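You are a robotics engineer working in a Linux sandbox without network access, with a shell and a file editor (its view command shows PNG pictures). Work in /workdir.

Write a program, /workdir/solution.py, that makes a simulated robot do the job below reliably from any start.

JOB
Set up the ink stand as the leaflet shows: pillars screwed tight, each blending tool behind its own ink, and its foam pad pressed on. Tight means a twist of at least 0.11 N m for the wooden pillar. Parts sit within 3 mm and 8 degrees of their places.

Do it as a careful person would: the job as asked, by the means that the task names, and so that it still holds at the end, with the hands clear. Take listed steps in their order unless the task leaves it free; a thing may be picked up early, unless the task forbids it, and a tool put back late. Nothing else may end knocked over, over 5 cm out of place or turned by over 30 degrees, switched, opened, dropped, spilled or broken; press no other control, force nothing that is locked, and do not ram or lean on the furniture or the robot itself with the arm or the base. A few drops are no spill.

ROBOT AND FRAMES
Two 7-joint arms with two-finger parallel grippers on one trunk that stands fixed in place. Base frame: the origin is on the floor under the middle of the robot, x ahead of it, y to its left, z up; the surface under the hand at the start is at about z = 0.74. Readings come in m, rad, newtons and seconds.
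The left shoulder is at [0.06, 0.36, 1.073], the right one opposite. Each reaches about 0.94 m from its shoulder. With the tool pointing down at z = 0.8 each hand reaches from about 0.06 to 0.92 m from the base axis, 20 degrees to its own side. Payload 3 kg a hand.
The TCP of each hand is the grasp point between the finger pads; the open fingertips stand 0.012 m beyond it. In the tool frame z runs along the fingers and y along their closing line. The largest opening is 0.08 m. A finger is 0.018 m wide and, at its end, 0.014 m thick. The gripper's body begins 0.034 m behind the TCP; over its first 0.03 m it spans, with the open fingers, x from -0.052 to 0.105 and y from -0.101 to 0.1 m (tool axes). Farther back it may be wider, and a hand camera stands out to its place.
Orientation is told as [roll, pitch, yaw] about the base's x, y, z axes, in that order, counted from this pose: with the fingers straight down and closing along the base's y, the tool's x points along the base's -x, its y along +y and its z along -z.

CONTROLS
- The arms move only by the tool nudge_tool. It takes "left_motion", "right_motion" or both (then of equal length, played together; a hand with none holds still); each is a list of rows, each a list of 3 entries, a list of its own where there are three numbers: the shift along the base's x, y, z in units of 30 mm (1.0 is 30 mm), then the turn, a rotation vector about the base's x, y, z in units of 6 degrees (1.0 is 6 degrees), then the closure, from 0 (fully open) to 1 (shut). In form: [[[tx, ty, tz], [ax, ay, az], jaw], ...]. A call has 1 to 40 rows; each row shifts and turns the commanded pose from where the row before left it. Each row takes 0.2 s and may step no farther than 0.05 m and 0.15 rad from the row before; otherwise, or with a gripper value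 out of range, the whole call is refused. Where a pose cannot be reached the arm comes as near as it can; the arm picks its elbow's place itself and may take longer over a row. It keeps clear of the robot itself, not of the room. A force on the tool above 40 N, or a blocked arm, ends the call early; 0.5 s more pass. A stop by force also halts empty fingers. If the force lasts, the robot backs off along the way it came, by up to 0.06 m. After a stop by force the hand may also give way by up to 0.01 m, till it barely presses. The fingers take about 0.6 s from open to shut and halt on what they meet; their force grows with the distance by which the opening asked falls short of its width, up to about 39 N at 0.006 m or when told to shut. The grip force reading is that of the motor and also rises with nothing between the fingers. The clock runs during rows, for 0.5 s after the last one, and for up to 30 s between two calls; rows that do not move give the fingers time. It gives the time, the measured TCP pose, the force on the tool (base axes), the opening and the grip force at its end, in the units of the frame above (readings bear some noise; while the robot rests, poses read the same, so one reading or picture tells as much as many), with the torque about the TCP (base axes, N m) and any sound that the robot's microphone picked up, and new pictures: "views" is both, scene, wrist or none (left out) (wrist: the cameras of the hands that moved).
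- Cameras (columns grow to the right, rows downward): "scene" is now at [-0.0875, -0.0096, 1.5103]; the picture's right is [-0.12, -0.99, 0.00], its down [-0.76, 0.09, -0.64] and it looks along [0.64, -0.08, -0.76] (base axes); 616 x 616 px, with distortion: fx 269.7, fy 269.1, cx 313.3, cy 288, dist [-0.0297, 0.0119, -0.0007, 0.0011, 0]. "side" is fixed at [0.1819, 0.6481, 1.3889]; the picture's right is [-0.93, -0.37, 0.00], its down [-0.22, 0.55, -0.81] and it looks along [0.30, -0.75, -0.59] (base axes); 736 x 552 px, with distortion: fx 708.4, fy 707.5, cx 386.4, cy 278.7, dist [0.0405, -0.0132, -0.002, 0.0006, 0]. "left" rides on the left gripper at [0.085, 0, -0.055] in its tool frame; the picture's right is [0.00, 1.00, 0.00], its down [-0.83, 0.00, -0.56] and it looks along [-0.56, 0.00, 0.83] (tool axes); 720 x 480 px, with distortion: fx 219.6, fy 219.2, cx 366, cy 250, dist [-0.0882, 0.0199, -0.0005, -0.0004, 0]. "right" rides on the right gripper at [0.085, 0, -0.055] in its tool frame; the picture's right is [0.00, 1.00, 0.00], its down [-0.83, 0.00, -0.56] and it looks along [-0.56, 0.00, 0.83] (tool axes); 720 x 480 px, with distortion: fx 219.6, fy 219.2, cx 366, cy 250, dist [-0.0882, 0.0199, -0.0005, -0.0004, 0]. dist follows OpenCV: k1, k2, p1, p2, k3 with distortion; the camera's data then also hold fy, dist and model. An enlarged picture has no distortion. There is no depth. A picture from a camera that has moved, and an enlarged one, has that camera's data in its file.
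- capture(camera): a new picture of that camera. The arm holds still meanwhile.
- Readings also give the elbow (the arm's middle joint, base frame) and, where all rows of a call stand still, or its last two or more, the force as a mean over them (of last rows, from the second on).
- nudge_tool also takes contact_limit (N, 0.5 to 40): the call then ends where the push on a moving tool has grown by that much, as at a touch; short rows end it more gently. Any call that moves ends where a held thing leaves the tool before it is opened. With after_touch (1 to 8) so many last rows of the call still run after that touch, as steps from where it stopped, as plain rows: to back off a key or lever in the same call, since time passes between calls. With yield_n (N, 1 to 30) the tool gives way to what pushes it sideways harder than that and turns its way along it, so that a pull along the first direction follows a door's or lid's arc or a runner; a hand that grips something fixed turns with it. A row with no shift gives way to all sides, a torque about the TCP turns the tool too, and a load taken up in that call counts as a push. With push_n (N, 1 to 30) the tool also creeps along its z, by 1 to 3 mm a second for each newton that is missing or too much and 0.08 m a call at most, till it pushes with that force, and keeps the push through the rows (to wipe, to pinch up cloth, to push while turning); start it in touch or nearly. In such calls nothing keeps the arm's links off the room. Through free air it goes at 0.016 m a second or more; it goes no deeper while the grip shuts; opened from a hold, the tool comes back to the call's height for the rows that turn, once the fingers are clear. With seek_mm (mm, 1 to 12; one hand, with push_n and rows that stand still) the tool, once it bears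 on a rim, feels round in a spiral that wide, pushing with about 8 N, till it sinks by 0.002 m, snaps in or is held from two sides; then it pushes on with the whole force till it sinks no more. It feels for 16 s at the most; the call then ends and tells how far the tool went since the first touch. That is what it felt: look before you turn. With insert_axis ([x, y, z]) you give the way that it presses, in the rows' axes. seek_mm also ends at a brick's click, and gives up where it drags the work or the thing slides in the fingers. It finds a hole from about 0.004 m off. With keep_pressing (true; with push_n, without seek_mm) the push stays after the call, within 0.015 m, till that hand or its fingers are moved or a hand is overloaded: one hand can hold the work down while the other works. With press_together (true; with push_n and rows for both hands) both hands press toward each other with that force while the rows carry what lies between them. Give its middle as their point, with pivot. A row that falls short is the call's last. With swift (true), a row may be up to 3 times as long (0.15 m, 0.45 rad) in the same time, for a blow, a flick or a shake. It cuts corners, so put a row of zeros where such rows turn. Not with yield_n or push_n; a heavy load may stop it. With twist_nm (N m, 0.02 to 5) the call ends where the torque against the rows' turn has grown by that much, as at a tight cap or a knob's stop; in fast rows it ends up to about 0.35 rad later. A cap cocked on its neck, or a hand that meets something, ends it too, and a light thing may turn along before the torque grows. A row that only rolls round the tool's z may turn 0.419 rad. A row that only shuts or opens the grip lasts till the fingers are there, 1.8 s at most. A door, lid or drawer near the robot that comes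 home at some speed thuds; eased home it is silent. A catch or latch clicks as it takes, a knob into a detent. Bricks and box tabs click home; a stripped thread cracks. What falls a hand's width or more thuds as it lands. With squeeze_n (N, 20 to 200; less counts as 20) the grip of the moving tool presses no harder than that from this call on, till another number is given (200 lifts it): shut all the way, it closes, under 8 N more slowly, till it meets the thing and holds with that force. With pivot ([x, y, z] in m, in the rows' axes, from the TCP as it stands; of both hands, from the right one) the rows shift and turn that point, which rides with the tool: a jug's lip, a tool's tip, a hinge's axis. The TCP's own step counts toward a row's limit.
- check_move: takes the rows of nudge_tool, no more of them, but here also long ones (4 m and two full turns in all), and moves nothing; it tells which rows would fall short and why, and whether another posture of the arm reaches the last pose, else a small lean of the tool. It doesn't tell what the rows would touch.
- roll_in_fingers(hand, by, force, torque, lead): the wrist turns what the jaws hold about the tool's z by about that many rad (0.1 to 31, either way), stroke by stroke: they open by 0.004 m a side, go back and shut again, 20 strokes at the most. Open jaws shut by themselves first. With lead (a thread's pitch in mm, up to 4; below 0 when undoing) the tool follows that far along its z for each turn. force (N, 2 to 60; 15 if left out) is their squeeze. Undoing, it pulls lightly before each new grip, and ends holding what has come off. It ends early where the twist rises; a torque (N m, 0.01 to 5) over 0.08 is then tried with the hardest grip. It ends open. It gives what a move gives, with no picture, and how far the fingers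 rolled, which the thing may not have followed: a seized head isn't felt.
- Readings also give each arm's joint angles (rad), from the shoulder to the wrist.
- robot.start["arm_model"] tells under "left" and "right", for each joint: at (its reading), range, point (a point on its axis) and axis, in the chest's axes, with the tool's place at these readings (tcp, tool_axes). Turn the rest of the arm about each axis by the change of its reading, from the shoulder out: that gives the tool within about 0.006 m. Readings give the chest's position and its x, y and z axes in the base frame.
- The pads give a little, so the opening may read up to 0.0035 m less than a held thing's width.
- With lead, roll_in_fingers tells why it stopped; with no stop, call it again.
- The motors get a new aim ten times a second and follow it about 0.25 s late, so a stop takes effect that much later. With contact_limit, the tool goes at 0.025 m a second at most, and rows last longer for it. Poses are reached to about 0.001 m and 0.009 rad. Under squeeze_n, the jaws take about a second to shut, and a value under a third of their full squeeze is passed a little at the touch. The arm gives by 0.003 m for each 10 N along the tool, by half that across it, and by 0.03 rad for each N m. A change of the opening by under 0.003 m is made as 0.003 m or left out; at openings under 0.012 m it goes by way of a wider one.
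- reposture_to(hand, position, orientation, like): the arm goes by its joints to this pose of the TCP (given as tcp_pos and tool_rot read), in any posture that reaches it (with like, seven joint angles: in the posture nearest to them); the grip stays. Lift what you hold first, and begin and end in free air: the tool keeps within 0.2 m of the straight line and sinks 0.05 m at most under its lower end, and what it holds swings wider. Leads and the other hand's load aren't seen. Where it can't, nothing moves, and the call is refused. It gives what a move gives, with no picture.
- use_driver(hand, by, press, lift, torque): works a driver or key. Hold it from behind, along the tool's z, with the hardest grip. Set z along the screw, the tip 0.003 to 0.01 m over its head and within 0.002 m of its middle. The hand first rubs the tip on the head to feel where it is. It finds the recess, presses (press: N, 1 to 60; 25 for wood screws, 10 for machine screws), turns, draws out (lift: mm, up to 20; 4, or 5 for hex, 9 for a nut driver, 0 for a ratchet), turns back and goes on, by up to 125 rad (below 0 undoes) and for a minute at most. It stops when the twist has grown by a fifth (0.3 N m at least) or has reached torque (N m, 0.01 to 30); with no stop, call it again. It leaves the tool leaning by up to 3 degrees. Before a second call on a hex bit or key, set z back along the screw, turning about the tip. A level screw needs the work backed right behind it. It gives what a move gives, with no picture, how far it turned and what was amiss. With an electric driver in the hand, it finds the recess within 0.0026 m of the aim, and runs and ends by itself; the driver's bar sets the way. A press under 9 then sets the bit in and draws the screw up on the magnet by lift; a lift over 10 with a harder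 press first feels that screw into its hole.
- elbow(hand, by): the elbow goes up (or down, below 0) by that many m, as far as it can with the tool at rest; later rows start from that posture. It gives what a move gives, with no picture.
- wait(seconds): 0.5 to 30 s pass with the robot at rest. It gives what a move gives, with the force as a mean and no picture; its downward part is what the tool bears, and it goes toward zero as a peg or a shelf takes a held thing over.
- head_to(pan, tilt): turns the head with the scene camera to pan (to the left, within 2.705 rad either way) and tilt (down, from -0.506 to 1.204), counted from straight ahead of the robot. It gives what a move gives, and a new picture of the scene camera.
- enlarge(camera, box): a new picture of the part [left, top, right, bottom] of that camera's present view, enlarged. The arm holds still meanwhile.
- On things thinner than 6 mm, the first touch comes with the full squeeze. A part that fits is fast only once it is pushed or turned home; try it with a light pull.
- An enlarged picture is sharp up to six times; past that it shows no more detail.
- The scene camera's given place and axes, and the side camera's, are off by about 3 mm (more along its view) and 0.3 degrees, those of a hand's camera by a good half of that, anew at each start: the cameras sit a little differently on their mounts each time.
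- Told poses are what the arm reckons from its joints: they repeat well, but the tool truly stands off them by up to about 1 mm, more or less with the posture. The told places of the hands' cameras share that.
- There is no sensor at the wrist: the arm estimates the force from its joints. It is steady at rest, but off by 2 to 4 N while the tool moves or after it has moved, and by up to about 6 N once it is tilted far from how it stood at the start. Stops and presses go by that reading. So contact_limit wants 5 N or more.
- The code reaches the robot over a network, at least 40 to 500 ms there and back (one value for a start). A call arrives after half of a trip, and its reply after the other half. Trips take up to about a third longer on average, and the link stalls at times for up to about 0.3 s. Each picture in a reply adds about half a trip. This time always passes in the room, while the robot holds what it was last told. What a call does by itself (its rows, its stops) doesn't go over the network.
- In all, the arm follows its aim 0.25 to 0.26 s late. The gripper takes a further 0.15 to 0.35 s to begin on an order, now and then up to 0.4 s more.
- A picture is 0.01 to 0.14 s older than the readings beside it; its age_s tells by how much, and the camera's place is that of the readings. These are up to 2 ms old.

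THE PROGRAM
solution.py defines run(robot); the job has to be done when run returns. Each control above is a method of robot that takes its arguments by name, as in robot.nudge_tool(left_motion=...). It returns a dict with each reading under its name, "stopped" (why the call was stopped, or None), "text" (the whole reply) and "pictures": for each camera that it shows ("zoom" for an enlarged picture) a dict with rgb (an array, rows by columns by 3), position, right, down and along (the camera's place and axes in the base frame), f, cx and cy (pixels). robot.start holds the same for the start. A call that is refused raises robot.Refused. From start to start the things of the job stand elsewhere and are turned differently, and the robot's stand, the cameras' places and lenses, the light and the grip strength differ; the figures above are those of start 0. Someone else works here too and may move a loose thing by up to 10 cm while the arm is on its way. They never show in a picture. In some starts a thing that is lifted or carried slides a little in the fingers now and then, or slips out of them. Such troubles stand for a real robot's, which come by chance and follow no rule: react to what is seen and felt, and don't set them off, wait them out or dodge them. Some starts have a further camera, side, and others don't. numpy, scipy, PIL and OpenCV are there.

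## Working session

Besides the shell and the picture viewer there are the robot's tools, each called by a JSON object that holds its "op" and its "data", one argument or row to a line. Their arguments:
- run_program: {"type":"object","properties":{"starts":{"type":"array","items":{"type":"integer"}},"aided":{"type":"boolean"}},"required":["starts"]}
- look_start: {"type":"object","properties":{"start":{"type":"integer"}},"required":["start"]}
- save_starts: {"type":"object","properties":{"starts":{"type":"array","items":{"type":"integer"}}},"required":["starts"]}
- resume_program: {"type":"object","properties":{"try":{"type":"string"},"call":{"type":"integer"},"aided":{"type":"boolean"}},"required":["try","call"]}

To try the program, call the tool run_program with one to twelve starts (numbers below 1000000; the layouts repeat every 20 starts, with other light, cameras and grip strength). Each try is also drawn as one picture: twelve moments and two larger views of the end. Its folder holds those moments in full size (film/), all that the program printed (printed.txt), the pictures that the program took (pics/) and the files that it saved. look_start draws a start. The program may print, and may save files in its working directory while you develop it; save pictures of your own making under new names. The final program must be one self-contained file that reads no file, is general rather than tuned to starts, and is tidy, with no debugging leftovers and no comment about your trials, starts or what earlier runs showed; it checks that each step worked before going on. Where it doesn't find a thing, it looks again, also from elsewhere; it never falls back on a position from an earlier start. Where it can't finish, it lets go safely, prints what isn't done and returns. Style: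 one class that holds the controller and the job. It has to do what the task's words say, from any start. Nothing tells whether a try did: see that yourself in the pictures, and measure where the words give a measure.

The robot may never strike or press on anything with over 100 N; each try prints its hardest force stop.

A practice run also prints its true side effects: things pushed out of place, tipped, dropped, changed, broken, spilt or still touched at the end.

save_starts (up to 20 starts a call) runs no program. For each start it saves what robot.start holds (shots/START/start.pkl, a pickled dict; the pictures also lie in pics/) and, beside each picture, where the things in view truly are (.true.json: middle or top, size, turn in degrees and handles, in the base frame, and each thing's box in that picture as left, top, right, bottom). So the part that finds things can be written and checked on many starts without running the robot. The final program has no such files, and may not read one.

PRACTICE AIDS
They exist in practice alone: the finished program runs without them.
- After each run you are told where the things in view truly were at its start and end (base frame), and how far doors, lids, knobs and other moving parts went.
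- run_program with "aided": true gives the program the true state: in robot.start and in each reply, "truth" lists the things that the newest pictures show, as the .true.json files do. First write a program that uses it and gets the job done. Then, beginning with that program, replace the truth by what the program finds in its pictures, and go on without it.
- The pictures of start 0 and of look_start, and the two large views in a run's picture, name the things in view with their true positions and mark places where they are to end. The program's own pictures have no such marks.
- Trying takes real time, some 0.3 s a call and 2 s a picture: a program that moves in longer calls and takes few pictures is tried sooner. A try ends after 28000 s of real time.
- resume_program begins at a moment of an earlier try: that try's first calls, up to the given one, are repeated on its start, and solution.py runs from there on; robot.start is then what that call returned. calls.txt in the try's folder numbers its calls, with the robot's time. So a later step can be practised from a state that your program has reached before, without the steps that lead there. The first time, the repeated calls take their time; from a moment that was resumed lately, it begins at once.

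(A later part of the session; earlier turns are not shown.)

```bash
cd /workdir && cat src/p2_geom.py src/p3_vision.py
```

```text
# ---------------------------------------------------------------- geometry

def frame(rotation=None, position=(0, 0, 0)):
    pose = np.eye(4)
    if rotation is not None:
        pose[:3, :3] = rotation
    pose[:3, 3] = position
    return pose


def spin(x=0.0, y=0.0, z=0.0):
    """The rotation matrix of a rotation vector."""
    return cv2.Rodrigues(np.array([x, y, z], float))[0]


def shift(x=0.0, y=0.0, z=0.0):
    return frame(None, (x, y, z))


def apply(pose, points):
    return np.asarray(points, float) @ pose[:3, :3].T + pose[:3, 3]


def unit(vector):
    return vector / np.maximum(np.linalg.norm(vector, axis=-1, keepdims=True), 1e-12)


def wrap(angle):
    return (angle + np.pi) % (2 * np.pi) - np.pi


def heading(vector):
    return float(np.arctan2(vector[1], vector[0]))


def swing(start, end):
    """The rotation vector of the shortest turn from one direction to another."""
    axis = np.cross(start, end)
    return unit(axis) * np.arctan2(np.linalg.norm(axis), np.dot(start, end))


def tilt_of(pose):
    return float(np.arccos(np.clip(pose[2, 2], -1, 1)))


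def levelled(pose):
    """The pose without its tilt, where that is too small to be more than an error of measuring."""
    return stepped(pose, np.r_[0, 0, 0, swing(pose[:3, 2], UP)]) if tilt_of(pose) < 0.07 else pose


def difference(pose, other):
    """The shift and the rotation vector that lead from other to pose."""
    turn = Rotation.from_matrix(pose[:3, :3] @ inverse(other[:3, :3])).as_rotvec()
    return np.r_[pose[:3, 3] - other[:3, 3], turn]


def stepped(pose, step):
    return frame(spin(*step[3:]) @ pose[:3, :3], pose[:3, 3] + step[:3])


def apart(pose, other):
    return float(np.linalg.norm(pose[:3, 3] - other[:3, 3]))


def placed(solids, pose):
    """Solids as (shape, transform into the solid's own frame, half sizes)."""
    return [(shape, inverse(pose @ shift(*middle)), half) for shape, middle, half in solids]


def corners_of(solids):
    signs = np.array(list(itertools.product((-1, 1), repeat=3)))
    return np.concatenate([middle + signs * half for _, middle, half in solids])


def skin(solids):
    """Points all over the surfaces of the solids, closer together on the small ones."""
    points = []
    for shape, middle, half in solids:
        spacing = np.clip(0.4 * np.median(half), 0.005, 0.02)
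        ticks = [np.linspace(-1, 1, int(np.ceil(2 * h / spacing)) + 1) for h in half]
        grid = np.stack(np.meshgrid(*ticks), -1).reshape(-1, 3)
        grid = grid[np.abs(grid).max(1) == 1]
        if shape == "cylinder":
            grid[:, :2] = unit(grid[:, :2]) * np.abs(grid[:, :2]).max(1, keepdims=True)
        points.append(middle + grid * half)
    return np.concatenate(points)


def distance_to(solids, points):
    """How far each point is from the nearest of the placed solids; below zero inside one."""
    nearest = np.full(len(points), np.inf)
    for shape, into, half in solids:
        local = np.abs(apply(into, points))
        if shape == "box":
            out = local - half
        else:
            out = np.c_[np.hypot(local[:, 0], local[:, 1]), local[:, 2]] - half[1:]
        outside = np.sqrt((np.maximum(out, 0) ** 2).sum(1))
        nearest = np.minimum(nearest, outside + np.minimum(out.max(1), 0))
    return nearest


def hidden(solids, points, eye, margin):
    """Which points have one of the placed solids, grown by margin, between them and the eye."""
    covered = np.zeros(len(points), bool)
    for shape, into, half in solids:
        start = apply(into, points)
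        way = apply(into, eye) - start + 1e-12
        ends = np.stack([(-half - margin - start) / way, (half + margin - start) / way])
        enter, leave = ends.min(0), ends.max(0)
        if shape == "cylinder":
            a = (way[:, :2] ** 2).sum(1)
            b = (way[:, :2] * start[:, :2]).sum(1)
            c = (start[:, :2] ** 2).sum(1) - (half[0] + margin) ** 2
            root = np.sqrt(np.maximum(b * b - a * c, 0))
            enter[:, 0], leave[:, 0] = (-b - root) / a, (-b + root) / a
        covered |= np.maximum(enter.max(1), 0) < np.minimum(leave.min(1), 1)
    return covered


# ---------------------------------------------------------------- pictures

def camera_pose(picture):
    axes = np.column_stack([picture["right"], picture["down"], picture["along"]])
    return frame(Rotation.from_matrix(axes).as_matrix(), picture["position"])


def make_view(picture, pose, gains=(1, 1, 1), screens=()):
    """An undistorted picture with its camera; screens are the solids that may hide things in it."""
    image = picture["rgb"].astype(np.float32) * np.float32(gains)
    image *= np.clip(130 / (np.percentile(image[::4, ::4].max(-1), 75) + 1), 1, 2.5)
    return SimpleNamespace(pose=pose, f=picture["f"], middle=np.array([picture["cx"], picture["cy"]]),
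                           image=image, blurred={}, maps={}, screens=list(screens))


def behind(view, solids):
    """The same view, in which whatever lies well behind the solids counts as hidden."""
    cores = [(shape, into, half - 0.0012) for shape, into, half in solids]
    return SimpleNamespace(**{**vars(view), "screens": view.screens + cores})


def project(view, points):
    local = apply(inverse(view.pose), points)
    return view.f * local[..., :2] / np.maximum(local[..., 2:], 1e-3) + view.middle


def on_level(view, pixels, z):
    """Where the rays through the pixels meet the level z."""
    flat = (np.asarray(pixels, float) - view.middle) / view.f
    rays = np.concatenate([flat, np.ones_like(flat[..., :1])], -1) @ view.pose[:3, :3].T
    return view.pose[:3, 3] + rays * (z - view.pose[2, 3]) / np.minimum(rays[..., 2:], -1e-6)


def inside(view, pixels, border=2):
    rows, columns = view.image.shape[:2]
    return ((pixels >= border) & (pixels <= [columns - 1 - border, rows - 1 - border])).all(-1)


def sample(image, pixels):
    spots = np.float32(pixels).reshape(len(pixels), -1, 2)
    values = cv2.remap(image, spots, None, cv2.INTER_LINEAR, borderMode=cv2.BORDER_REPLICATE)
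    return values.reshape(np.shape(pixels)[:-1] + image.shape[2:])


def smoothed(view, sigma):
    level = int(np.clip(np.round(2 * np.log2(sigma / 0.7)), 0, 8))
    if level not in view.blurred:
        view.blurred[level] = cv2.GaussianBlur(view.image, (0, 0), 0.7 * 2 ** (level / 2))
    return view.blurred[level]


def edge_samples(edge, eye, spacing):
    """Points on one edge of a shape, with the edge's direction and the outward one at each."""
    name, *size, _ = edge
    if name == "ring":
        x, y, z, radius = size
        angles = np.linspace(0, 2 * np.pi, max(10, int(2 * np.pi * radius / spacing)), endpoint=False)
        outward = np.c_[np.cos(angles), np.sin(angles), 0 * angles]
        return [x, y, z] + radius * outward, outward[:, [1, 0, 2]] * [-1, 1, 0], outward
    lines = []
    if name == "rect":
        x, y, z, half_x, half_y = size
        for way in (-1, 1):
            lines.append(([x + way * half_x, y, z], [0, 1, 0], half_y - 0.002, [way, 0, 0]))
            lines.append(([x, y + way * half_y, z], [1, 0, 0], half_x - 0.002, [0, way, 0]))
    else:
        z0, z1, radius = size
        for way in (-1, 1):
            angle = heading(eye) + way * np.arccos(min(1, radius / (np.hypot(eye[0], eye[1]) + 1e-9)))
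            out = np.array([np.cos(angle), np.sin(angle), 0])
            out = np.sign(out) if name == "corners" else out
            if np.hypot(eye[0], eye[1]) > 2 * radius:
                lines.append((radius * out + UP * (z0 + z1) / 2, UP, (z1 - z0) / 2, out))
    rows = [np.zeros((0, 9))]
    for middle, along, half, out in lines:
        steps = np.linspace(-half, half, max(3, int(2 * half / spacing) + 1))[:, None]
        rows.append(np.r_[middle, along, out] + steps * np.r_[along, np.zeros(6)])
    return np.hsplit(np.concatenate(rows), 3)


def outline(kind, pose, view, screened=True):
    """The edge points of a thing that the view shows."""
    eye = apply(inverse(pose), view.pose[:3, 3])
    spacing = {"leaflet": 0.01, "plate": 0.003, "rail": 0.003}.get(kind, 0.002)
    parts = [edge_samples(edge, eye, spacing) for edge in EDGES[kind]]
    index = np.concatenate([np.full(len(part[0]), k) for k, part in enumerate(parts)])
    local, along, outward = (np.concatenate(column) for column in zip(*parts))
    points = apply(pose, local)
    pixels = project(view, points)
    tangent = unit(project(view, apply(pose, local + 1e-4 * along)) - pixels)
    normal = tangent[:, ::-1] * [1, -1]
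    out = project(view, apply(pose, local + 1e-4 * outward)) - pixels
    normal *= np.where((normal * out).sum(1) < 0, -1, 1)[:, None]
    shown = ~hidden(placed(SOLIDS[kind], np.eye(4)), local, eye, -0.0002)
    whole = int(shown.sum())
    if screened:
        shown &= inside(view, pixels) & ~hidden(view.screens, points, view.pose[:3, 3], 0.0005)
    sign = np.array([edge[-1] for edge in EDGES[kind]])[index]
    return SimpleNamespace(points=points[shown], pixels=pixels[shown], normal=normal[shown],
                           sign=sign[shown], index=index[shown], whole=whole)


def contrast(change, level, sign):
    """How strongly a change of colour, from the inside outward, speaks for an edge of that sign."""
    third = np.full(3, 1 / 3, np.float32)
    grey = change @ third
    strength = np.where(sign == 0, np.sqrt(np.abs(3 * (change ** 2 @ third) - 2 * grey ** 2)), -sign * grey)
    return np.maximum(strength, 0) / (level @ third + 40)


def find_edges(kind, pose, view, reach):
    """Looks across a thing's outline, up to reach to either side, for the edges in the picture."""
    found = outline(kind, pose, view)
    if len(found.points) < 6:
        return None
    local = apply(inverse(view.pose), found.points)
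    found.scale = local[:, 2] / view.f
    step = np.maximum(reach / found.scale / 10, 0.3)
    blur = max(0.7, 0.8 * float(np.median(step)))
    across = np.arange(-12, 13)[None, :, None, None] * (step[:, None] * found.normal)[:, None, None]
    along = np.arange(-2, 3)[None, None, :, None] * 1.5 * blur * (found.normal[:, ::-1] * [1, -1])[:, None, None]
    profile = sample(smoothed(view, blur), found.pixels[:, None, None] + across + along).mean(2)
    slope = (profile[:, 2:] - profile[:, :-2]) * (np.hypot(blur, 1.0) / step)[:, None, None]
    strength = contrast(slope, profile[:, 1:-1], found.sign[:, None])
    left, middle, right = strength[:, :-2], strength[:, 1:-1], strength[:, 2:]
    merit = np.where((middle >= left) & (middle > right), np.sqrt(np.minimum(middle, 0.25)), 0)
    best = (merit * np.exp(-0.5 * (np.arange(-10, 11) / 9) ** 2)).argmax(1)
    left, middle, right, merit = (a[np.arange(len(best)), best] for a in (left, middle, right, merit))
    fraction = np.clip(0.5 * (right - left) / np.maximum(2 * middle - left - right, 1e-9), -0.5, 0.5)
    found.offset = (best - 10 + fraction) * step * found.scale
    found.trust = np.where(merit > 0, np.clip((middle - 0.015) / 0.05, 0, 1), 0)
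    lean = -(found.normal * local[:, :2]).sum(1) / local[:, 2]
    found.direction = np.c_[found.normal, lean] @ view.pose[:3, :3].T
    found.noise = np.hypot(0.5 * found.scale, 0.00012)
    return found


def robust_step(jacobian, found, reach, drift, freedom):
    """The least-squares step that explains the edge offsets; outliers lose their weight."""
    offset, trust, noise = (np.concatenate([getattr(f, key) for f in found])
                            for key in ("offset", "trust", "noise"))
    stiffness = np.linalg.inv(freedom @ freedom.T)
    step = np.zeros(len(drift))
    for width in (0.6, 0.4, 0.25, 0.15):
        spread = np.maximum(width * reach, 1.5 * noise)
        weight = 0.2 * trust / (1 + ((offset - jacobian @ step) / spread) ** 2) ** 2 / spread ** 2
        step = np.linalg.solve((jacobian.T * weight) @ jacobian + stiffness,
                               jacobian.T @ (weight * offset) - stiffness @ drift)
    return step


def motion_jacobian(found, centre):
    return np.c_[found.direction, np.cross(found.points - centre, found.direction)]


def agreement(found):
    """The share of an outline that lies on edges; an outline that is mostly hidden counts less."""
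    if not found:
        return 0.0
    hits = sum((f.trust * np.exp(-0.5 * (f.offset / (3 * f.noise)) ** 2)).sum() for f in found)
    return float(hits / sum(max(len(f.points), min(40, 0.5 * f.whole)) for f in found))


def fit(kind, guess, views, freedom, reach=0.003, axes=np.eye(3)):
    """Fits a shape to the views. freedom is how far each of the six motions, along axes, may be off."""
    freedom = np.kron(np.eye(2), axes) @ np.diag(freedom)
    pose, found = guess, []
    for width in np.r_[reach, np.geomspace(reach, 0.0008, 4), 0.0008]:
        found = [f for f in (find_edges(kind, pose, view, width) for view in views) if f]
        if not found:
            break
        jacobian = np.concatenate([motion_jacobian(f, pose[:3, 3]) for f in found])
        pose = stepped(pose, robust_step(jacobian, found, width, difference(pose, guess), freedom))
    return pose, agreement(found)


def fit_mount(plate, views):
    """Fits the plate and the error of a hand camera's mount together, from several sides."""
    told = [view.pose for view in views]
    freedom = np.diag([0.01, 0.01, 0.0005, 0.002, 0.002, 0.02] + [0.002] * 3 + [0.004] * 3)
    total, correction, found = np.zeros(12), np.eye(4), []
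    for width in (0.005, 0.004, 0.003, 0.002, 0.0012, 0.001, 0.001):
        pairs = [(view, find_edges("plate", plate, view, width)) for view in views]
        found = [f for _, f in pairs if f]
        if not found:
            break
        jacobian = np.concatenate([
            np.c_[motion_jacobian(f, plate[:3, 3]),
                  -motion_jacobian(f, view.pose[:3, 3]) @ np.kron(np.eye(2), view.pose[:3, :3])]
            for view, f in pairs if f])
        step = robust_step(jacobian, found, width, total, freedom)
        total += step
        plate, correction = stepped(plate, step[:6]), correction @ stepped(np.eye(4), step[6:])
        for view, pose in zip(views, told):
            view.pose = pose @ correction
    return plate, correction, agreement(found)
```

```bash
cd /workdir && cat src/p4_find.py; cat src/p6_dev.py; cat dev/build.py
```

```text
# ---------------------------------------------------------------- finding things

def paint_samples(kind, paint, pose, views):
    """The colours that the views show where a thing has that paint."""
    lines = [edge_samples(line, UP, 0.003) for line in PAINTS[kind][paint]]
    local = np.concatenate([line[0] for line in lines])
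    body, points, colours = placed(SOLIDS[kind], np.eye(4)), apply(pose, local), [np.zeros((0, 3))]
    for view in views:
        towards = unit(apply(inverse(pose), view.pose[:3, 3]) - local)
        facing = distance_to(body, local + 0.001 * towards) - distance_to(body, local) > 0.0003
        pixels = project(view, points)
        shown = facing & inside(view, pixels) & ~hidden(view.screens, points, view.pose[:3, 3], 0.001)
        shown &= ~hidden(placed(SOLIDS[kind], pose), points, view.pose[:3, 3], -0.0002)
        if shown.any():
            colours.append(sample(smoothed(view, 0.7), pixels[shown]))
    return np.concatenate(colours)


def shade(colours):
    """Hue in degrees, saturation and brightness of a set of colours."""
    typical = np.float32(np.median(colours, 0))
    hue, saturation, brightness = cv2.cvtColor(typical[None, None], cv2.COLOR_RGB2HSV)[0, 0]
    return (hue + 60) % 360 - 60, saturation, brightness


def outside(value, limits):
    return max(limits[0] - value, value - limits[1], 0)


def paint_match(kind, pose, views, skip=None):
    """How well the colours at a pose suit that kind of thing, from 0 to 1, and the hue of its ink."""
    misfit, ink = 0.0, None
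    in_shadow = any(apart(view.pose, pose) < 0.19 for view in views)
    for paint in PAINTS[kind]:
        colours = paint_samples(kind, paint, pose, views)
        if len(colours) >= 4 and paint != skip:
            (hue, saturation, brightness), (hues, saturations, (darkest, brightest)) = shade(colours), SHADES[paint]
            misfit += (outside(hue, hues) / 6) ** 2 + (outside(saturation, saturations) / 0.1) ** 2
            misfit += (outside(brightness, (0 if in_shadow else darkest, brightest)) / 25) ** 2
            ink = hue if paint == "ink" else ink
    return float(np.exp(-0.5 * misfit)), ink


def edge_maps(view, step):
    """For 16 directions, how clearly any edge and a bright-to-dark one show within half a step."""
    spread = max(1, round(0.5 * step * view.f / (view.pose[2, 3] - TABLE_Z)))
    if spread not in view.maps:
        image = smoothed(view, 1.0)
        dx, dy = (cv2.Sobel(image, -1, *order, scale=0.35) for order in ((1, 0), (0, 1)))
        disc = cv2.getStructuringElement(cv2.MORPH_ELLIPSE, (2 * spread + 1,) * 2)
        full = np.hypot(contrast(dx, image, 0), contrast(dy, image, 0)) + 1e-6
        maps = np.zeros((2, 16) + full.shape, np.uint8)
        for k in range(8):
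            change = np.float32(np.cos(k * np.pi / 8)) * dx + np.float32(np.sin(k * np.pi / 8)) * dy
            strength = contrast(change, image, 0)
            clear = np.uint8(255 * np.clip((strength - 0.02) / 0.08, 0, 1) * np.minimum(strength / full, 1) ** 8)
            falls = change.sum(-1) < 0
            for slot, part in (((0, k), clear), ((1, k), clear * falls), ((1, k + 8), clear * ~falls)):
                maps[slot] = cv2.GaussianBlur(cv2.dilate(part, disc), (0, 0), 0.5 * spread)
            maps[0, k + 8] = maps[0, k]
        view.maps[spread] = maps
    return view.maps[spread]


def scan(kind, rotation, spots, view, step):
    """How well the outline of a thing, turned that way, lies on edges at each of the nearby spots."""
    middle = spots.mean(0)
    shape = outline(kind, frame(rotation, middle), view, screened=False)
    some = np.linspace(0, len(shape.points) - 1, min(70, len(shape.points))).astype(int)
    normal = shape.normal[some] * np.where(shape.sign[some] < 0, -1, 1)[:, None]
    direction = np.round(np.arctan2(normal[:, 1], normal[:, 0]) * 8 / np.pi).astype(int) % 16
    local = np.float32(apply(inverse(view.pose), shape.points[some]).T)[:, None] \
        + np.float32(((spots - middle) @ view.pose[:3, :3]).T)[:, :, None]
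    pixels = local[:2] * np.float32(view.f) / np.maximum(local[2], 0.01) + np.float32(view.middle + 0.5)[:, None, None]
    column, row = (np.clip(p, 0, size - 1).astype(int) for p, size in zip(pixels, view.image.shape[1::-1]))
    within = (np.abs(column - pixels[0]) < 1) & (np.abs(row - pixels[1]) < 1)
    return (edge_maps(view, step)[np.abs(shape.sign[some]), direction, row, column] * within).mean(1) / 255


def busy(view, spots, step):
    """Which spots have edges of every direction around them, as any small thing has."""
    if "busy" not in view.maps:
        size = round(0.06 * view.f / (view.pose[2, 3] - TABLE_Z))
        groups = edge_maps(view, step)[0, :8].reshape((4, 2) + view.image.shape[:2]).max(1)
        view.maps["busy"] = np.sort([cv2.blur(group, (size, size)) for group in groups], 0)[1]
    return sample(view.maps["busy"], project(view, spots)) > 4


def tiles(origin, x_range, y_range, step, count=36):
    """A grid of points on a rectangle, cut into square tiles."""
    xs, ys = (np.arange(low, high + step, step) for low, high in (x_range, y_range))
    return [apply(origin, np.stack(np.meshgrid(x, y, [0]), -1).reshape(-1, 3))
            for x in np.array_split(xs, -(-len(xs) // count)) for y in np.array_split(ys, -(-len(ys) // count))]


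def likely_poses(kind, stances, grid, views, step):
    """Tries a thing at each spot of the grid in each stance; yields poses with their views, the best first."""
    peaks = []
    for tile in grid:
        middle = tile.mean(0)
        showing = [view for view in views if inside(view, project(view, tile[::7])).mean() > 0.3]
        for view in sorted(showing, key=lambda v: np.linalg.norm(v.pose[:3, 3] - middle))[:2]:
            spots = tile[busy(view, tile + 0.015 * UP, step)]
            for stance in stances if len(spots) else ():
                scores = scan(kind, stance[:3, :3], spots + stance[:3, 3], view, step)
                while scores.max() > 0.3:
                    spot = spots[scores.argmax()]
                    peaks.append((scores.max(), shift(*spot) @ stance, view))
                    scores[np.linalg.norm(spots - spot, axis=1) < 8 * step] = 0
    chosen = np.zeros((0, 3))
    for _, pose, view in sorted(peaks, key=lambda peak: -peak[0])[:1000]:
        crowd = (np.linalg.norm(chosen - pose[:3, 3], axis=1) < 8 * step).sum()
        if crowd < 3 and paint_match(kind, pose, [view], "brass")[0] > 0.2:
            chosen = np.r_[chosen, pose[None, :3, 3]]
            yield pose, view


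def find_flat(kind, rotations, grid, step, view, axes=np.eye(3)):
    """The pose of a flat shape whose middle lies somewhere on the grid, and how well it fits."""
    guesses = likely_poses(kind, list(map(frame, rotations)), grid, [view], step)
    fits = [fit(kind, pose, [view], [2 * step, 2 * step, 0.4 * step, 0.002, 0.002, 0.1], 1.2 * step, axes)
            for pose, _ in itertools.islice(guesses, 9)]
    return max(fits, key=lambda result: result[1], default=(None, 0.0))


def name_inks(hues, inks=tuple(INKS)):
    """Gives each of up to five hues an ink of its own; None where no ink is left that suits it."""
    def misfit(hue, ink):
        return 5.0 if hue is None else outside(hue, INKS[ink]) + 0.01 * abs(hue - np.mean(INKS[ink]))

    best = min(itertools.permutations(inks, len(hues)),
               key=lambda names: sum(min(m, 15) for m in map(misfit, hues, names)))
    return [ink if misfit(hue, ink) < 10 else None for hue, ink in zip(hues, best)]


def read_order(leaflet, view):
    """The inks from left to right in the leaflet's drawing from above, or None."""
    rotations = [leaflet[:3, :3] @ spin(z=angle) for angle in (-0.06, 0, 0.06)]
    grid = tiles(leaflet, (-0.14, 0.14), (-0.19, 0.19), 0.002, 50)
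    drawing, quality = find_flat("drawing", rotations, grid, 0.002, view, leaflet[:3, :3])
    if quality < 0.5:
        return None

    def colours(x, y):
        spots = [(x + dx, y + dy, 0) for dx in (-0.004, 0, 0.004) for dy in (-0.004, 0, 0.004)]
        return sample(view.image, project(view, apply(drawing, DRAWING_SCALE * np.array(spots))))

    grey = np.median(np.concatenate([colours(POCKET_X, y) for y in (-STUD_Y, STUD_Y)]), 0)
    pads, cubes = (name_inks([shade(colours(x, y) / grey)[0] for y in PLACES_Y]) for x in (STUD_X, POCKET_X))
    return pads if pads == cubes and None not in pads else None


def surface_under(solids, points):
    """The height of the topmost of the level solids at each point."""
    level = np.full(len(points), -np.inf)
    for solid in solids:
        pose = inverse(solid[1])
        if tilt_of(pose) < 0.1:
            over = distance_to([solid], np.c_[points[:, :2], np.full(len(points), pose[2, 3])]) < 0
            level[over] = np.maximum(level[over], pose[2, 3] + solid[2][2])
    return level


def foot_depth(kind, rotation):
    return -(corners_of(SOLIDS[kind]) @ rotation[2]).min()


def unsunk(kind, pose, ground):
    """The pose, raised by as much as it seems to have sunk into the ground."""
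    points = apply(pose, skin(SOLIDS[kind][:1]))
    depths = surface_under(ground, points) - points[:, 2]
    return shift(z=max(0, depths.max()) if depths.max() < (0.003 if kind == "cube" else 0.009) else 0) @ pose


def brassiness(pose, views):
    colours = paint_samples("pillar", "brass", pose, views)
    return np.mean((colours[:, 1] - colours[:, 2]) / (colours[:, 0] + 40)) if len(colours) >= 4 else 0.22


def judged(kind, guess, views, freedom, reach=0.004, axes=np.eye(3)):
    """A fitted thing with the hue of its ink and its merit: how well edges and colours agree."""
    pose, quality = fit(kind, guess, views, freedom, reach, axes)
    match, hue = paint_match(kind, pose, views)
    return SimpleNamespace(kind=kind, pose=pose, quality=quality, merit=quality * match, hue=hue,
                           seat=None, checked=False)


def best_of(first, others, margin=0.05):
    """The first sighting, unless one of the others is clearly better."""
    best = max(others, key=lambda thing: thing.merit, default=first)
    return best if best.merit > first.merit + margin else first


def flat_pad(near, ground, views):
    """The best sighting of a pad that lies flat on the ground near a point."""
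    level = surface_under(ground, near[None])[0] + PAD_HEIGHT / 2
    guesses = [shift(near[0] + x, near[1] + y, level) for x, y in itertools.product((-0.003, 0, 0.003), repeat=2)]
    return max((judged("pad", guess, views, [0.004, 0.004, 0.0003] + [0.002] * 3, 0.003) for guess in guesses),
               key=lambda thing: thing.merit)


def sighting(kind, guess, views):
    """Fits a loose thing in all six motions; where it fits poorly, also from other leans."""
    views = [view for view in views if inside(view, project(view, guess[:3, 3]), 5)]
    freedom = [0.006] * 3 + [{"rail": 0.02, "pad": 0.05, "tool": 0.05}.get(kind, 0.2)] * 3
    best = judged(kind, guess, views, freedom)
    if kind == "pillar" and tilt_of(best.pose) > 0.8:
        reverse = best.pose @ frame(spin(x=np.pi))
        if brassiness(reverse, views) > brassiness(best.pose, views):
            guess, best = reverse, judged(kind, reverse, views, freedom)
    if kind == "rail":
        slid = [best.pose @ shift(y=y) for y in PLACES_Y if y]
        best = best_of(best, (judged(kind, pose, views, freedom) for pose in slid))
    elif best.merit < 0.78 and best.quality > 0.3:
        leans = [np.array([0, 0, 0, 0.3 * np.cos(a), 0.3 * np.sin(a), 0]) for a in np.arange(5) * 0.4 * np.pi]
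        best = best_of(best, (judged(kind, stepped(guess, lean), views, freedom) for lean in leans))
    return best


def triangulated(kind, pose, view, views):
    """The pose, slid along the view's line of sight to where the other views show the thing too."""
    ray = view.pose[:3, 3] - pose[:3, 3]
    rises = np.linspace(-0.024, 0.024, 25)
    spots = pose[:3, 3] + rises[:, None] * ray / ray[2]
    scores = sum(scan(kind, pose[:3, :3], spots, other, 0.003) for other in views)
    return frame(pose[:3, :3], spots[np.argmax(scores - 6 * np.abs(rises))])


def sightings(kind, rests, region, ground, views, known, wanted):
    """Things of one kind that the views seem to show on the ground, beside the known ones."""
    step = 0.006 if kind == "rail" else 0.003
    turn = 2 * np.pi / {"rail": 72, "pillar": 35, "tool": 36}.get(kind, 24)
    grid = [np.c_[tile[:, :2], surface_under(ground, tile)] for tile in tiles(*region, step)]
    stances = []
    for tilt, period in rests:
        height = HEAD_HEIGHT / 2 if kind == "tool" and tilt == 0 else foot_depth(kind, spin(y=tilt))
        stances += [frame(spin(z=yaw) @ spin(y=tilt), height * UP) for yaw in np.arange(0, max(period, turn), turn)]
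    seen, taken = [], [solid for thing in known for solid in placed(SOLIDS[thing.kind], thing.pose)]
    guesses = ((pose, view) for pose, view in likely_poses(kind, stances, grid, views, step)
               if distance_to(taken, pose[None, :3, 3])[0] > 0.002)
    for pose, view in itertools.islice(guesses, 40):
        pose, quality = fit(kind, pose, [view], [0.004, 0.004, 0.003, 0.03, 0.03, 0.15], 1.3 * step)
        thing = sighting(kind, triangulated(kind, pose, view, views), views) if quality > 0.3 else None
        if thing and distance_to(taken + ground, thing.pose[None, :3, 3])[0] > 0:
            seen.append(thing)
            if thing.merit > 0.84 and overlap(thing, taken, views) < 0.3:
                taken += placed(SOLIDS[kind], thing.pose)
                wanted -= 1
                if not wanted:
                    break
    return seen


def overlap(thing, solids, views):
    """The least share of a thing's outline that lies before or behind the solids in any view."""
    shares = []
    for view in views:
        shape, eye = outline(thing.kind, thing.pose, view), view.pose[:3, 3]
        if len(shape.points) > 0.4 * shape.whole:
            shares.append(hidden(solids, 2 * shape.points - eye, eye, 0.0015).mean())
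    return min(shares, default=1.0)


def distinct(seen, views):
    """The best sightings, less those that only borrow the edges of a better one."""
    chosen, solids = [], []
    for thing in sorted(seen, key=lambda thing: 0.15 * (thing.kind == "pad") - thing.merit):
        if thing.merit > 0.55 and overlap(thing, solids, views) < 0.3:
            chosen.append(thing)
            solids += placed(SOLIDS[thing.kind][:1], thing.pose)
    return chosen


# ---- DEV ONLY
import pickle, time, traceback
np.set_printoptions(precision=4, suppress=True, linewidth=200)
TRACE = open('trace.txt', 'w')
_print = print
def print(*a):
    _print(*a, file=TRACE, flush=True)
    if str(a[0]).startswith(('Not done', 'Traceback')) or 'END' in a[1:2]: _print(*a)
def mm(v): return np.round(np.asarray(v) * 1000, 1).tolist()
def dg(v): return np.round(np.degrees(v), 1).tolist()
def show(p): return f"{mm(p[:3,3])} tilt {dg(tilt_of(p))} yaw {dg(heading(p[:3,0]))}"
def showt(p): return f"{mm(p[:3,3])} rpy {dg(Rotation.from_matrix(p[:3,:3]@DOWN).as_euler('xyz'))}"
class Spy:
    def __init__(s, robot): s.r = robot; s.start = robot.start; s.Refused = robot.Refused; s.n = 0; s.truth = {}; s.t = 0
    def __getattr__(s, name):
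        def f(**k):
            r = getattr(s.r, name)(**k); s.n += 1; s.t = r.get('time', s.t)
            for t in r.get('truth') or []: s.truth[t['name']] = t
            if r.get('stopped'): print(f'  [{s.n}] {name} stopped:', r['stopped'][:170].split('; the comm')[0], *([r.get(h + x) for h in HANDS if h + '_motion' in k for x in ('_tcp_pos', '_joint angles', '_contact_force')] if 'as much as' not in r['stopped'] else []))
            if name == 'check_move' and 'every row' not in r['text']: print(f'  [{s.n}] check:', r['text'][:200].replace('\n', ' '))
            if name == 'roll_in_fingers': print(f'  [{s.n}] rolled', {a: b for a, b in r.items() if 'roll' in a or 'stroke' in a}, r[k['hand'] + '_tcp_pos'], r[k['hand'] + '_wrist_torque'])
            for a in r:
                if ('sound' in a or 'heard' in a) and r[a]: print(f'  [{s.n}] SOUND', r[a])
            if 'push_n' in k: h = 'left' if 'left_motion' in k else 'right'; print(f'  [{s.n}] pushed', r[h + '_tcp_pos'], r[h + '_contact_force'], r.get(h + '_mean force'))
            return r
        return f
class Dev(InkStand):
    def say(s, *a): print(f'[{s.robot.n} {s.robot.t:.0f}s cpu{time.process_time():.0f}]', *a)
    def err(s, thing):
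        c = [(np.linalg.norm(d), d, n, t) for n, t in s.robot.truth.items() if thing.kind in n for d in [apply(thing.pose, [0, 0, -.026 * (thing.kind == 'tool')]) - t['centre']]]
        if not c: return ''
        _, d, n, t = min(c, key=lambda x: x[0]); return f"| {n.split()[0]} err {mm(d)} t{t['tilt']}"
    def look(s, camera, points):
        v = super().look(camera, points); s.lastview = v
        s.log[s.robot.n] = dict(pose=v.pose, f=v.f, middle=v.middle, gains=s.gains[camera], screens=list(v.screens), camera=camera, tool=s.tool(camera) if camera in HANDS else None, fixtures=dict(s.fixtures), things=[dict(vars(t)) for t in s.things], truth=dict(s.robot.truth))
        return v
    def calibrate(s, hand):
        super().calibrate(hand); s.say('cal', hand, show(s.plates[hand]), mm(difference(s.mounts[hand], CAMERA_MOUNT)))
    def survey(s):
        super().survey(); s.say('survey', 'rack' in s.fixtures and mm((inverse(s.fixtures['plate']) @ s.fixtures['rack'])[:3, 3]))
        for t in s.things:
            if t.seat is None: print('    ', t.kind, round(t.merit, 2), t.hue and round(float(t.hue)), show(t.pose), s.err(t))
    def plan(s, thing):
        p = super().plan(thing)
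        s.say('plan', thing.kind, s.seat_for(thing), p and f'{p.hand} cost {p.cost:.1f} final {p.final} open {p.opening:.3f} pick {showt(p.pick)} place {showt(p.place)}'); return p
    def inspect(s, hand, thing, *a):
        try: super().inspect(hand, thing, *a)
        finally: s.say('inspect', thing.kind, round(LAST[0].merit, 2), thing.hue and round(float(thing.hue)), show(thing.pose), s.err(thing))
    def inspect_held(s, hand, *a):
        before = s.held.in_hand; MERITS.clear()
        try: return super().inspect_held(hand, *a)
        finally: d = difference(s.held.in_hand, before); s.say('held', s.held.kind, np.round([MERITS[0], max(MERITS)], 2) if MERITS else None, 'open', s.opening(hand), 'change', mm(d[:3]), dg(d[3:]), s.err(s.held))
    def measure_seat(s, hand, seat):
        g = super().measure_seat(hand, seat); s.say('seat shift', mm(difference(g, s.seat_pose(s.held.kind, seat, hand))), 'q', round(QS[0], 2)); return g
    def settle(s, hand, goal, *a):
        n = s.robot.n; super().settle(hand, goal, *a); s.say('settled', s.robot.n - n, mm(difference(s.tool(hand), goal)))
    def release(s, hand):
        s.say('release at', show(s.tool(hand) @ s.held.in_hand), s.readings[hand + '_contact_force'], s.readings[hand + '_joint angles']); super().release(hand)
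    def in_place(s, hand, thing, goal, slack):
        ok = super().in_place(hand, thing, goal, slack); s.say('IN PLACE' if ok else 'NOT IN PLACE', thing.kind, mm(thing.pose[:3, 3] - goal[:3, 3]), dg(tilt_of(thing.pose))); return ok
    def resume(s, thing, seat): s.say('RESUME', thing.kind, seat); super().resume(thing, seat)
    def review(s):
        s.say('REVIEW'); SEEN.clear()
        try: super().review()
        finally: s.say('reviewed', [(round(r.merit, 2), round(1000 * apart(r.pose, g), 1)) for g, r in SEEN])
    def advance(s, kind):
        s.states[s.robot.n] = pickle.dumps({k: v for k, v in vars(s).items() if k not in ('robot', 'log', 'states', 'lastview', 'readings', 'lenses')} | dict(readings={k: v for k, v in s.readings.items() if k != 'pictures'}, lenses={c: dict(l, rgb=np.empty(l['rgb'].shape[:2] + (0,))) for c, l in s.lenses.items()}))
        s.say('ADVANCE', kind)
        if kind == STOP_AT: raise KeyError('stop')
        super().advance(kind)
LAST, MERITS, QS, SEEN = [None], [], [0], []
_sighting, _judged, _fit = sighting, judged, fit
def sighting(*a, **k): LAST[0] = _sighting(*a, **k); SEEN.append((a[1], LAST[0])); return LAST[0]
def fit(*a, **k): r = _fit(*a, **k); QS[0] = r[1]; MERITS.append(r[1]); return r
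PULL = False
def report(d):
    spy = d.robot; spy.capture(camera='scene'); T = spy.truth
    P = np.array([t for t in spy.r.start['truth'] if 'rail' in t['name']][0]['centre']) + [-.13, 0, .004] if not STATE else d.plates['right'][:3, 3]
    errs = {}
    for n, t in T.items():
        kind = next((k for k in COUNT if k in n), None)
        if kind in (None, 'pillar'): continue
        seat = 0 if kind == 'rail' else d.order.index(n.split()[0])
        e = t['centre'] - (P + (inverse(d.plates['right']) @ d.seat_pose(kind, seat, 'right'))[:3, 3] - UP * .026 * (kind == 'tool'))
        errs.setdefault(kind, []).append(round(float(np.linalg.norm(e)) * 1000, 1) + 100 * (t['tilt'] > 4))
    d.say('END', 'true errors', errs)
    if PULL: gentle_pull(d)
def gentle_pull(d):
    out = []; spy = d.robot; T = spy.truth; hand = 'left'
    for thing in d.seated('pad'):
        name = d.order[thing.seat]; get = lambda: np.array([[T[name + k]['yaw'], 1000 * T[name + k]['centre'][2]] for k in (' foam pad', ' blending tool')])
        d.jaws[hand] = 1 - .04 / .08
        for k in range(2):
            _, place = d.placing(hand, thing, grips('pad')[0][1], [thing.pose], False, d.tool(hand)); place = shift(z=.0015) @ place
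            if not k: d.travel(hand, raised(place, .03), 1); d.inspect(hand, thing)
        a = get(); d.move(hand, place, contact_limit=10); d.settle(hand, place)
        d.set_opening(hand, .026); d.move(hand, stepped(place, np.r_[0, 0, .005, 0, 0, .26])); spy.capture(camera=hand)
        b = (get() - a).round().astype(int); out.append(f'{name} turn {b[:,0]} lift {b[:,1]}')
        d.move(hand, shift(z=.0005) @ place); d.set_opening(hand, .04); d.withdraw(hand)
    d.use(None); d.say('END', '; '.join(out))
def run(robot):
    spy = Spy(robot)
    if STATE: spy.start = dict(robot.start, pictures={})
    d = Dev(spy); d.log, d.states = {}, {}
    if STATE:
        import base64, zlib
        vars(d).update(pickle.loads(zlib.decompress(base64.b64decode(STATE)))); spy.n = STATE_N
    try: d.run()
    except Exception: print(traceback.format_exc()[-900:])
    d.say('END', d.unfinished())
    try:
        if spy.truth: report(d)
    except Exception: print(traceback.format_exc()[-500:])
    pickle.dump((d.log, d.states), open('log.pkl', 'wb'))
"""build.py [final] [stop=kind] [state=run:call] [set=CODE]"""
import sys, glob, pickle, base64, zlib
args = dict(a.split('=', 1) if '=' in a else (a, 1) for a in sys.argv[1:])
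files = sorted(glob.glob('/workdir/src/p[1-5]*.py'))
s = ''.join(open(f).read() for f in files)
if 'final' not in args:
    s += open('/workdir/src/p6_dev.py').read() + f"STOP_AT = {args.get('stop')!r}\nSTATE = None\n"
    if 'state' in args:
        run, n = args['state'].split(':'); st = pickle.load(open(f'/workdir/runs/{run}/log.pkl', 'rb'))[1][int(n)]
        s += f"STATE_N = {n}\nSTATE = {base64.b64encode(zlib.compress(st))!r}\n"
    s += args.get('set', '').replace(';', '\n') + '\n'
    if 'extra' in args: s += open(args['extra']).read()
compile(s, 'solution.py', 'exec'); open('/workdir/solution.py', 'w').write(s); print(files, len(s.splitlines()), 'lines')
```

```bash
cd /workdir && (OMP_NUM_THREADS=1 timeout 3000 python dev/mock.py 0.02 $(seq 100 139) > /tmp/mock1.txt 2>&1; cut -c1-420 /tmp/mock1.txt)
```

```text
Still running in the background as job /tmp/bash_jobs.1000/33d16176cfe2 (pid 8013).
```

```bash
cut -c1-260 /tmp/mock1.txt | sed 's/ calls.*sweeps//'
```

```text
100 ok 41s 472 675s: s s drop pillar [103, -325, -6] t90 h116 s s drop rail [47, 34, 4] t0 h0 
101 FAIL 35s 450 646s: s s drop tool [56, 63, 16] t81 h-153 Setback: no tool can be found and gripped
102 FAIL 31s 420 620s: drop tool [60, 176, -2] t81 h-171 Setback: no tool can be found and gripped
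103 ok 42s 480 707s: s drop cube [-152, 81, -18] t0 h0 drop cube [-100, 28, -8] t180 h59 s s 
104 FAIL 25s 388 566s: s s drop cube [-85, 54, -2] t90 h-87 Setback: no cube can be found and gripped
105 ok 33s 405 584s: s drop pillar [120, -316, -6] t90 h-139 s 
106 FAIL 19s 325 459s: s drop pillar [92, -101, -6] t90 h94 s drop pillar [131, -313, -6] t90 h154 s Setback: no pillar can be found and gripped
107 FAIL 10s 260 359s: s drop rail [207, 56, -24] t0 h0 Setback: no rail can be found and gripped
108 FAIL 56s 700 989s: s drop pillar [42, -78, 12] t90 h87 s s s drop cube [-47, -263, -2] t90 h37 s drop pad [10, 98, 15] t90 h-146 Setback: no pad can be found and gripped
109 ok 33s 336 476s:  
110 FAIL 33s 475 694s: s s drop rail [45, 42, 4] t0 h0 drop tool [81, 11, -2] t81 h-157 Setback: no tool can be found and gripped
111 ok 39s 426 605s: s s drop rail [12, -4, 4] t0 h0 
112 FAIL 18s 292 415s: s drop pillar [68, -194, -6] t90 h-72 s s s drop pillar [110, -220, -6] t90 h-11 Setback: no pillar can be found and gripped
113 ok 48s 524 751s: s drop pillar [3, -115, 12] t90 h52 s drop pillar [21, 98, 12] t90 h176 s s drop cube [4, -215, -8] t0 h0 
114 FAIL 29s 477 691s: drop tool [123, 178, -2] t81 h4 drop tool [126, 226, 60] t81 h-19 Setback: no tool can be found and gripped
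115 FAIL 112s 890 1185s: s s drop pillar [120, -356, -6] t90 h-123 s drop pillar [124, -252, -6] t90 h1 s drop cube [11, -213, -2] t90 h100 s s s s s s s s s s s s s s s s s s s s s s s s s s s s s s s s s s s s s s s s s s s s s s s s s s s s 
116 FAIL 31s 408 594s: s drop tool [127, 131, -2] t81 h-18 Setback: no tool can be found and gripped
117 FAIL 38s 494 721s: s s drop tool [137, 115, -2] t81 h171 drop tool [46, 75, 16] t81 h154 Setback: no tool can be found and gripped
118 ok 40s 450 649s: s s drop pillar [94, -241, -6] t90 h-25 s 
119 FAIL 24s 384 549s: s drop cube [92, -245, -2] t90 h6 s Setback: there is no way to grip the cube Setback: no cube can be found and gripped
120 ok 49s 537 780s: s drop pillar [37, -84, 12] t90 h135 s s drop pillar [4, -128, 12] t90 h-37 s drop pillar [22, -61, 12] t90 h141 s 
121 ok 48s 557 816s: s s drop cube [-121, -53, -8] t180 h-117 s s drop cube [-158, 222, -12] t90 h117 s drop tool [148, 258, 60] t81 h-61 Setback: the cube is not where it was
122 FAIL 18s 320 478s: drop cube [-14, -146, 10] t180 h-26 Setback: no cube can be found and gripped
123 ok 38s 445 644s: s drop pillar [109, -182, -6] t90 h67 s drop pad [-59, 275, -12] t0 h0 
124 FAIL 55s 558 800s: s s drop pad [10, 164, -13] t0 h0 Setback: no pad can be found and gripped
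125 FAIL 33s 485 704s: s drop rail [30, 1, 4] t0 h0 drop tool [25, 82, 16] t81 h169 Setback: no tool can be found and gripped
126 ok 42s 507 741s: s drop pillar [118, -353, -6] t90 h-65 s drop pillar [21, -214, -6] t90 h38 s s drop tool [58, 206, 60] t81 h126 
127 FAIL 17s 315 440s: drop pillar [163, 7, -6] t90 h91 s drop pillar [16, -181, -6] t90 h-56 s Setback: no pillar can be found and gripped
128 ok 44s 538 771s: s s drop pillar [20, -297, -6] t90 h91 s drop pillar [29, -235, -6] t90 h-11 s drop pillar [-6, -205, -6] t90 h88 s s 
129 FAIL 27s 389 556s: drop tool [58, -94, 16] t81 h-23 Setback: no tool can be found and gripped
130 ok 46s 536 773s: s drop pillar [30, -86, 12] t90 h147 s drop pillar [-10, 38, 12] t90 h-85 s s drop pillar [139, -203, -6] t90 h51 s 
131 FAIL 146s 906 1175s: s s drop pillar [5, -132, 12] t90 h-76 s drop pillar [-38, -116, 12] t90 h9 s drop cube [-37, 44, 10] t180 h48 s s s s s s s s s s s s s s s s s s s s s s s s s s s s s s s s s s s s s s s s s s s s s s s s s s s s s s 
132 FAIL 56s 559 797s: s s drop pad [49, -31, 5] t180 h-137 Setback: no pad can be found and gripped
133 FAIL 46s 580 828s: s s drop tool [139, 17, -2] t81 h-34 drop pad [17, 55, 15] t90 h-88 Setback: no pad can be found and gripped
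134 FAIL 25s 407 584s: drop tool [80, -33, -2] t81 h-84 Setback: no tool can be found and gripped
135 FAIL 20s 359 526s: s s drop cube [2, -36, 10] t180 h80 Setback: no cube can be found and gripped
136 FAIL 47s 569 817s: s drop pillar [123, -324, -6] t90 h134 s drop pad [-2, 173, -3] t90 h-145 Setback: no pad can be found and gripped
137 FAIL 56s 598 865s: s s drop cube [-57, 78, 10] t0 h0 drop pad [45, 25, 5] t0 h0 Setback: no pad can be found and gripped
138 ok 42s 493 704s: s s drop cube [-59, -129, 16] t90 h129 drop tool [97, 205, 60] t81 h138 
139 ok 47s 527 762s: s drop pillar [37, -186, -6] t90 h31 s drop pillar [54, -126, 12] t90 h-124 s drop cube [-23, -9, 10] t0 h0 
```

```bash
cd /workdir && pgrep -fa mock.py; grep -n "as near to it as the arm" src/p5_job.py; for d in runs/0{12,13,14,15,16,17,19,20,21}*; do awk -v d=$(basename $d) '/ADVANCE/{k=$NF; n++} /stopped.*left the tool/&&!/Setback/{match($0,/\[[0-9.-]+, [0-9.-]+, [0-9.-]+\]/); print d,n,k,$2,substr($0,RSTART,RLENGTH)} /Setback.*not in the fingers/{print d,n,k,"not in fingers"}' $d/trace.txt 2>/dev/null; done; ls -d runs/0{12,13,14,15,16,17,19,20,21}* | wc -l; python dev/build.py final
```

```text
153:        """Brings a hand's camera to a place over the kit, or as near to it as the arm reaches with ease."""
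014_start4 1 pillar nudge_tool [0.566, -0.3264, 0.7916]
014_start6 4 pillar nudge_tool [0.514, -0.3399, 0.8319]
014_start6 6 rail nudge_tool [0.6048, -0.0806, 0.7994]
016_start15 4 pillar nudge_tool [0.5305, -0.3156, 0.8176]
017_start11   nudge_tool [0.5562, 0.0546, 0.8731]
017_start11   nudge_tool [0.5567, -0.0762, 0.8729]
019_start28 6 rail reposture_to 
021_start25 3 pillar nudge_tool [0.6544, -0.2995, 0.8316]
021_start27 9 cube nudge_tool [0.2989, -0.1066, 0.8503]
39
['/workdir/src/p1_head.py', '/workdir/src/p2_geom.py', '/workdir/src/p3_vision.py', '/workdir/src/p4_find.py', '/workdir/src/p4b_hand.py', '/workdir/src/p5_job.py'] 1583 lines
```

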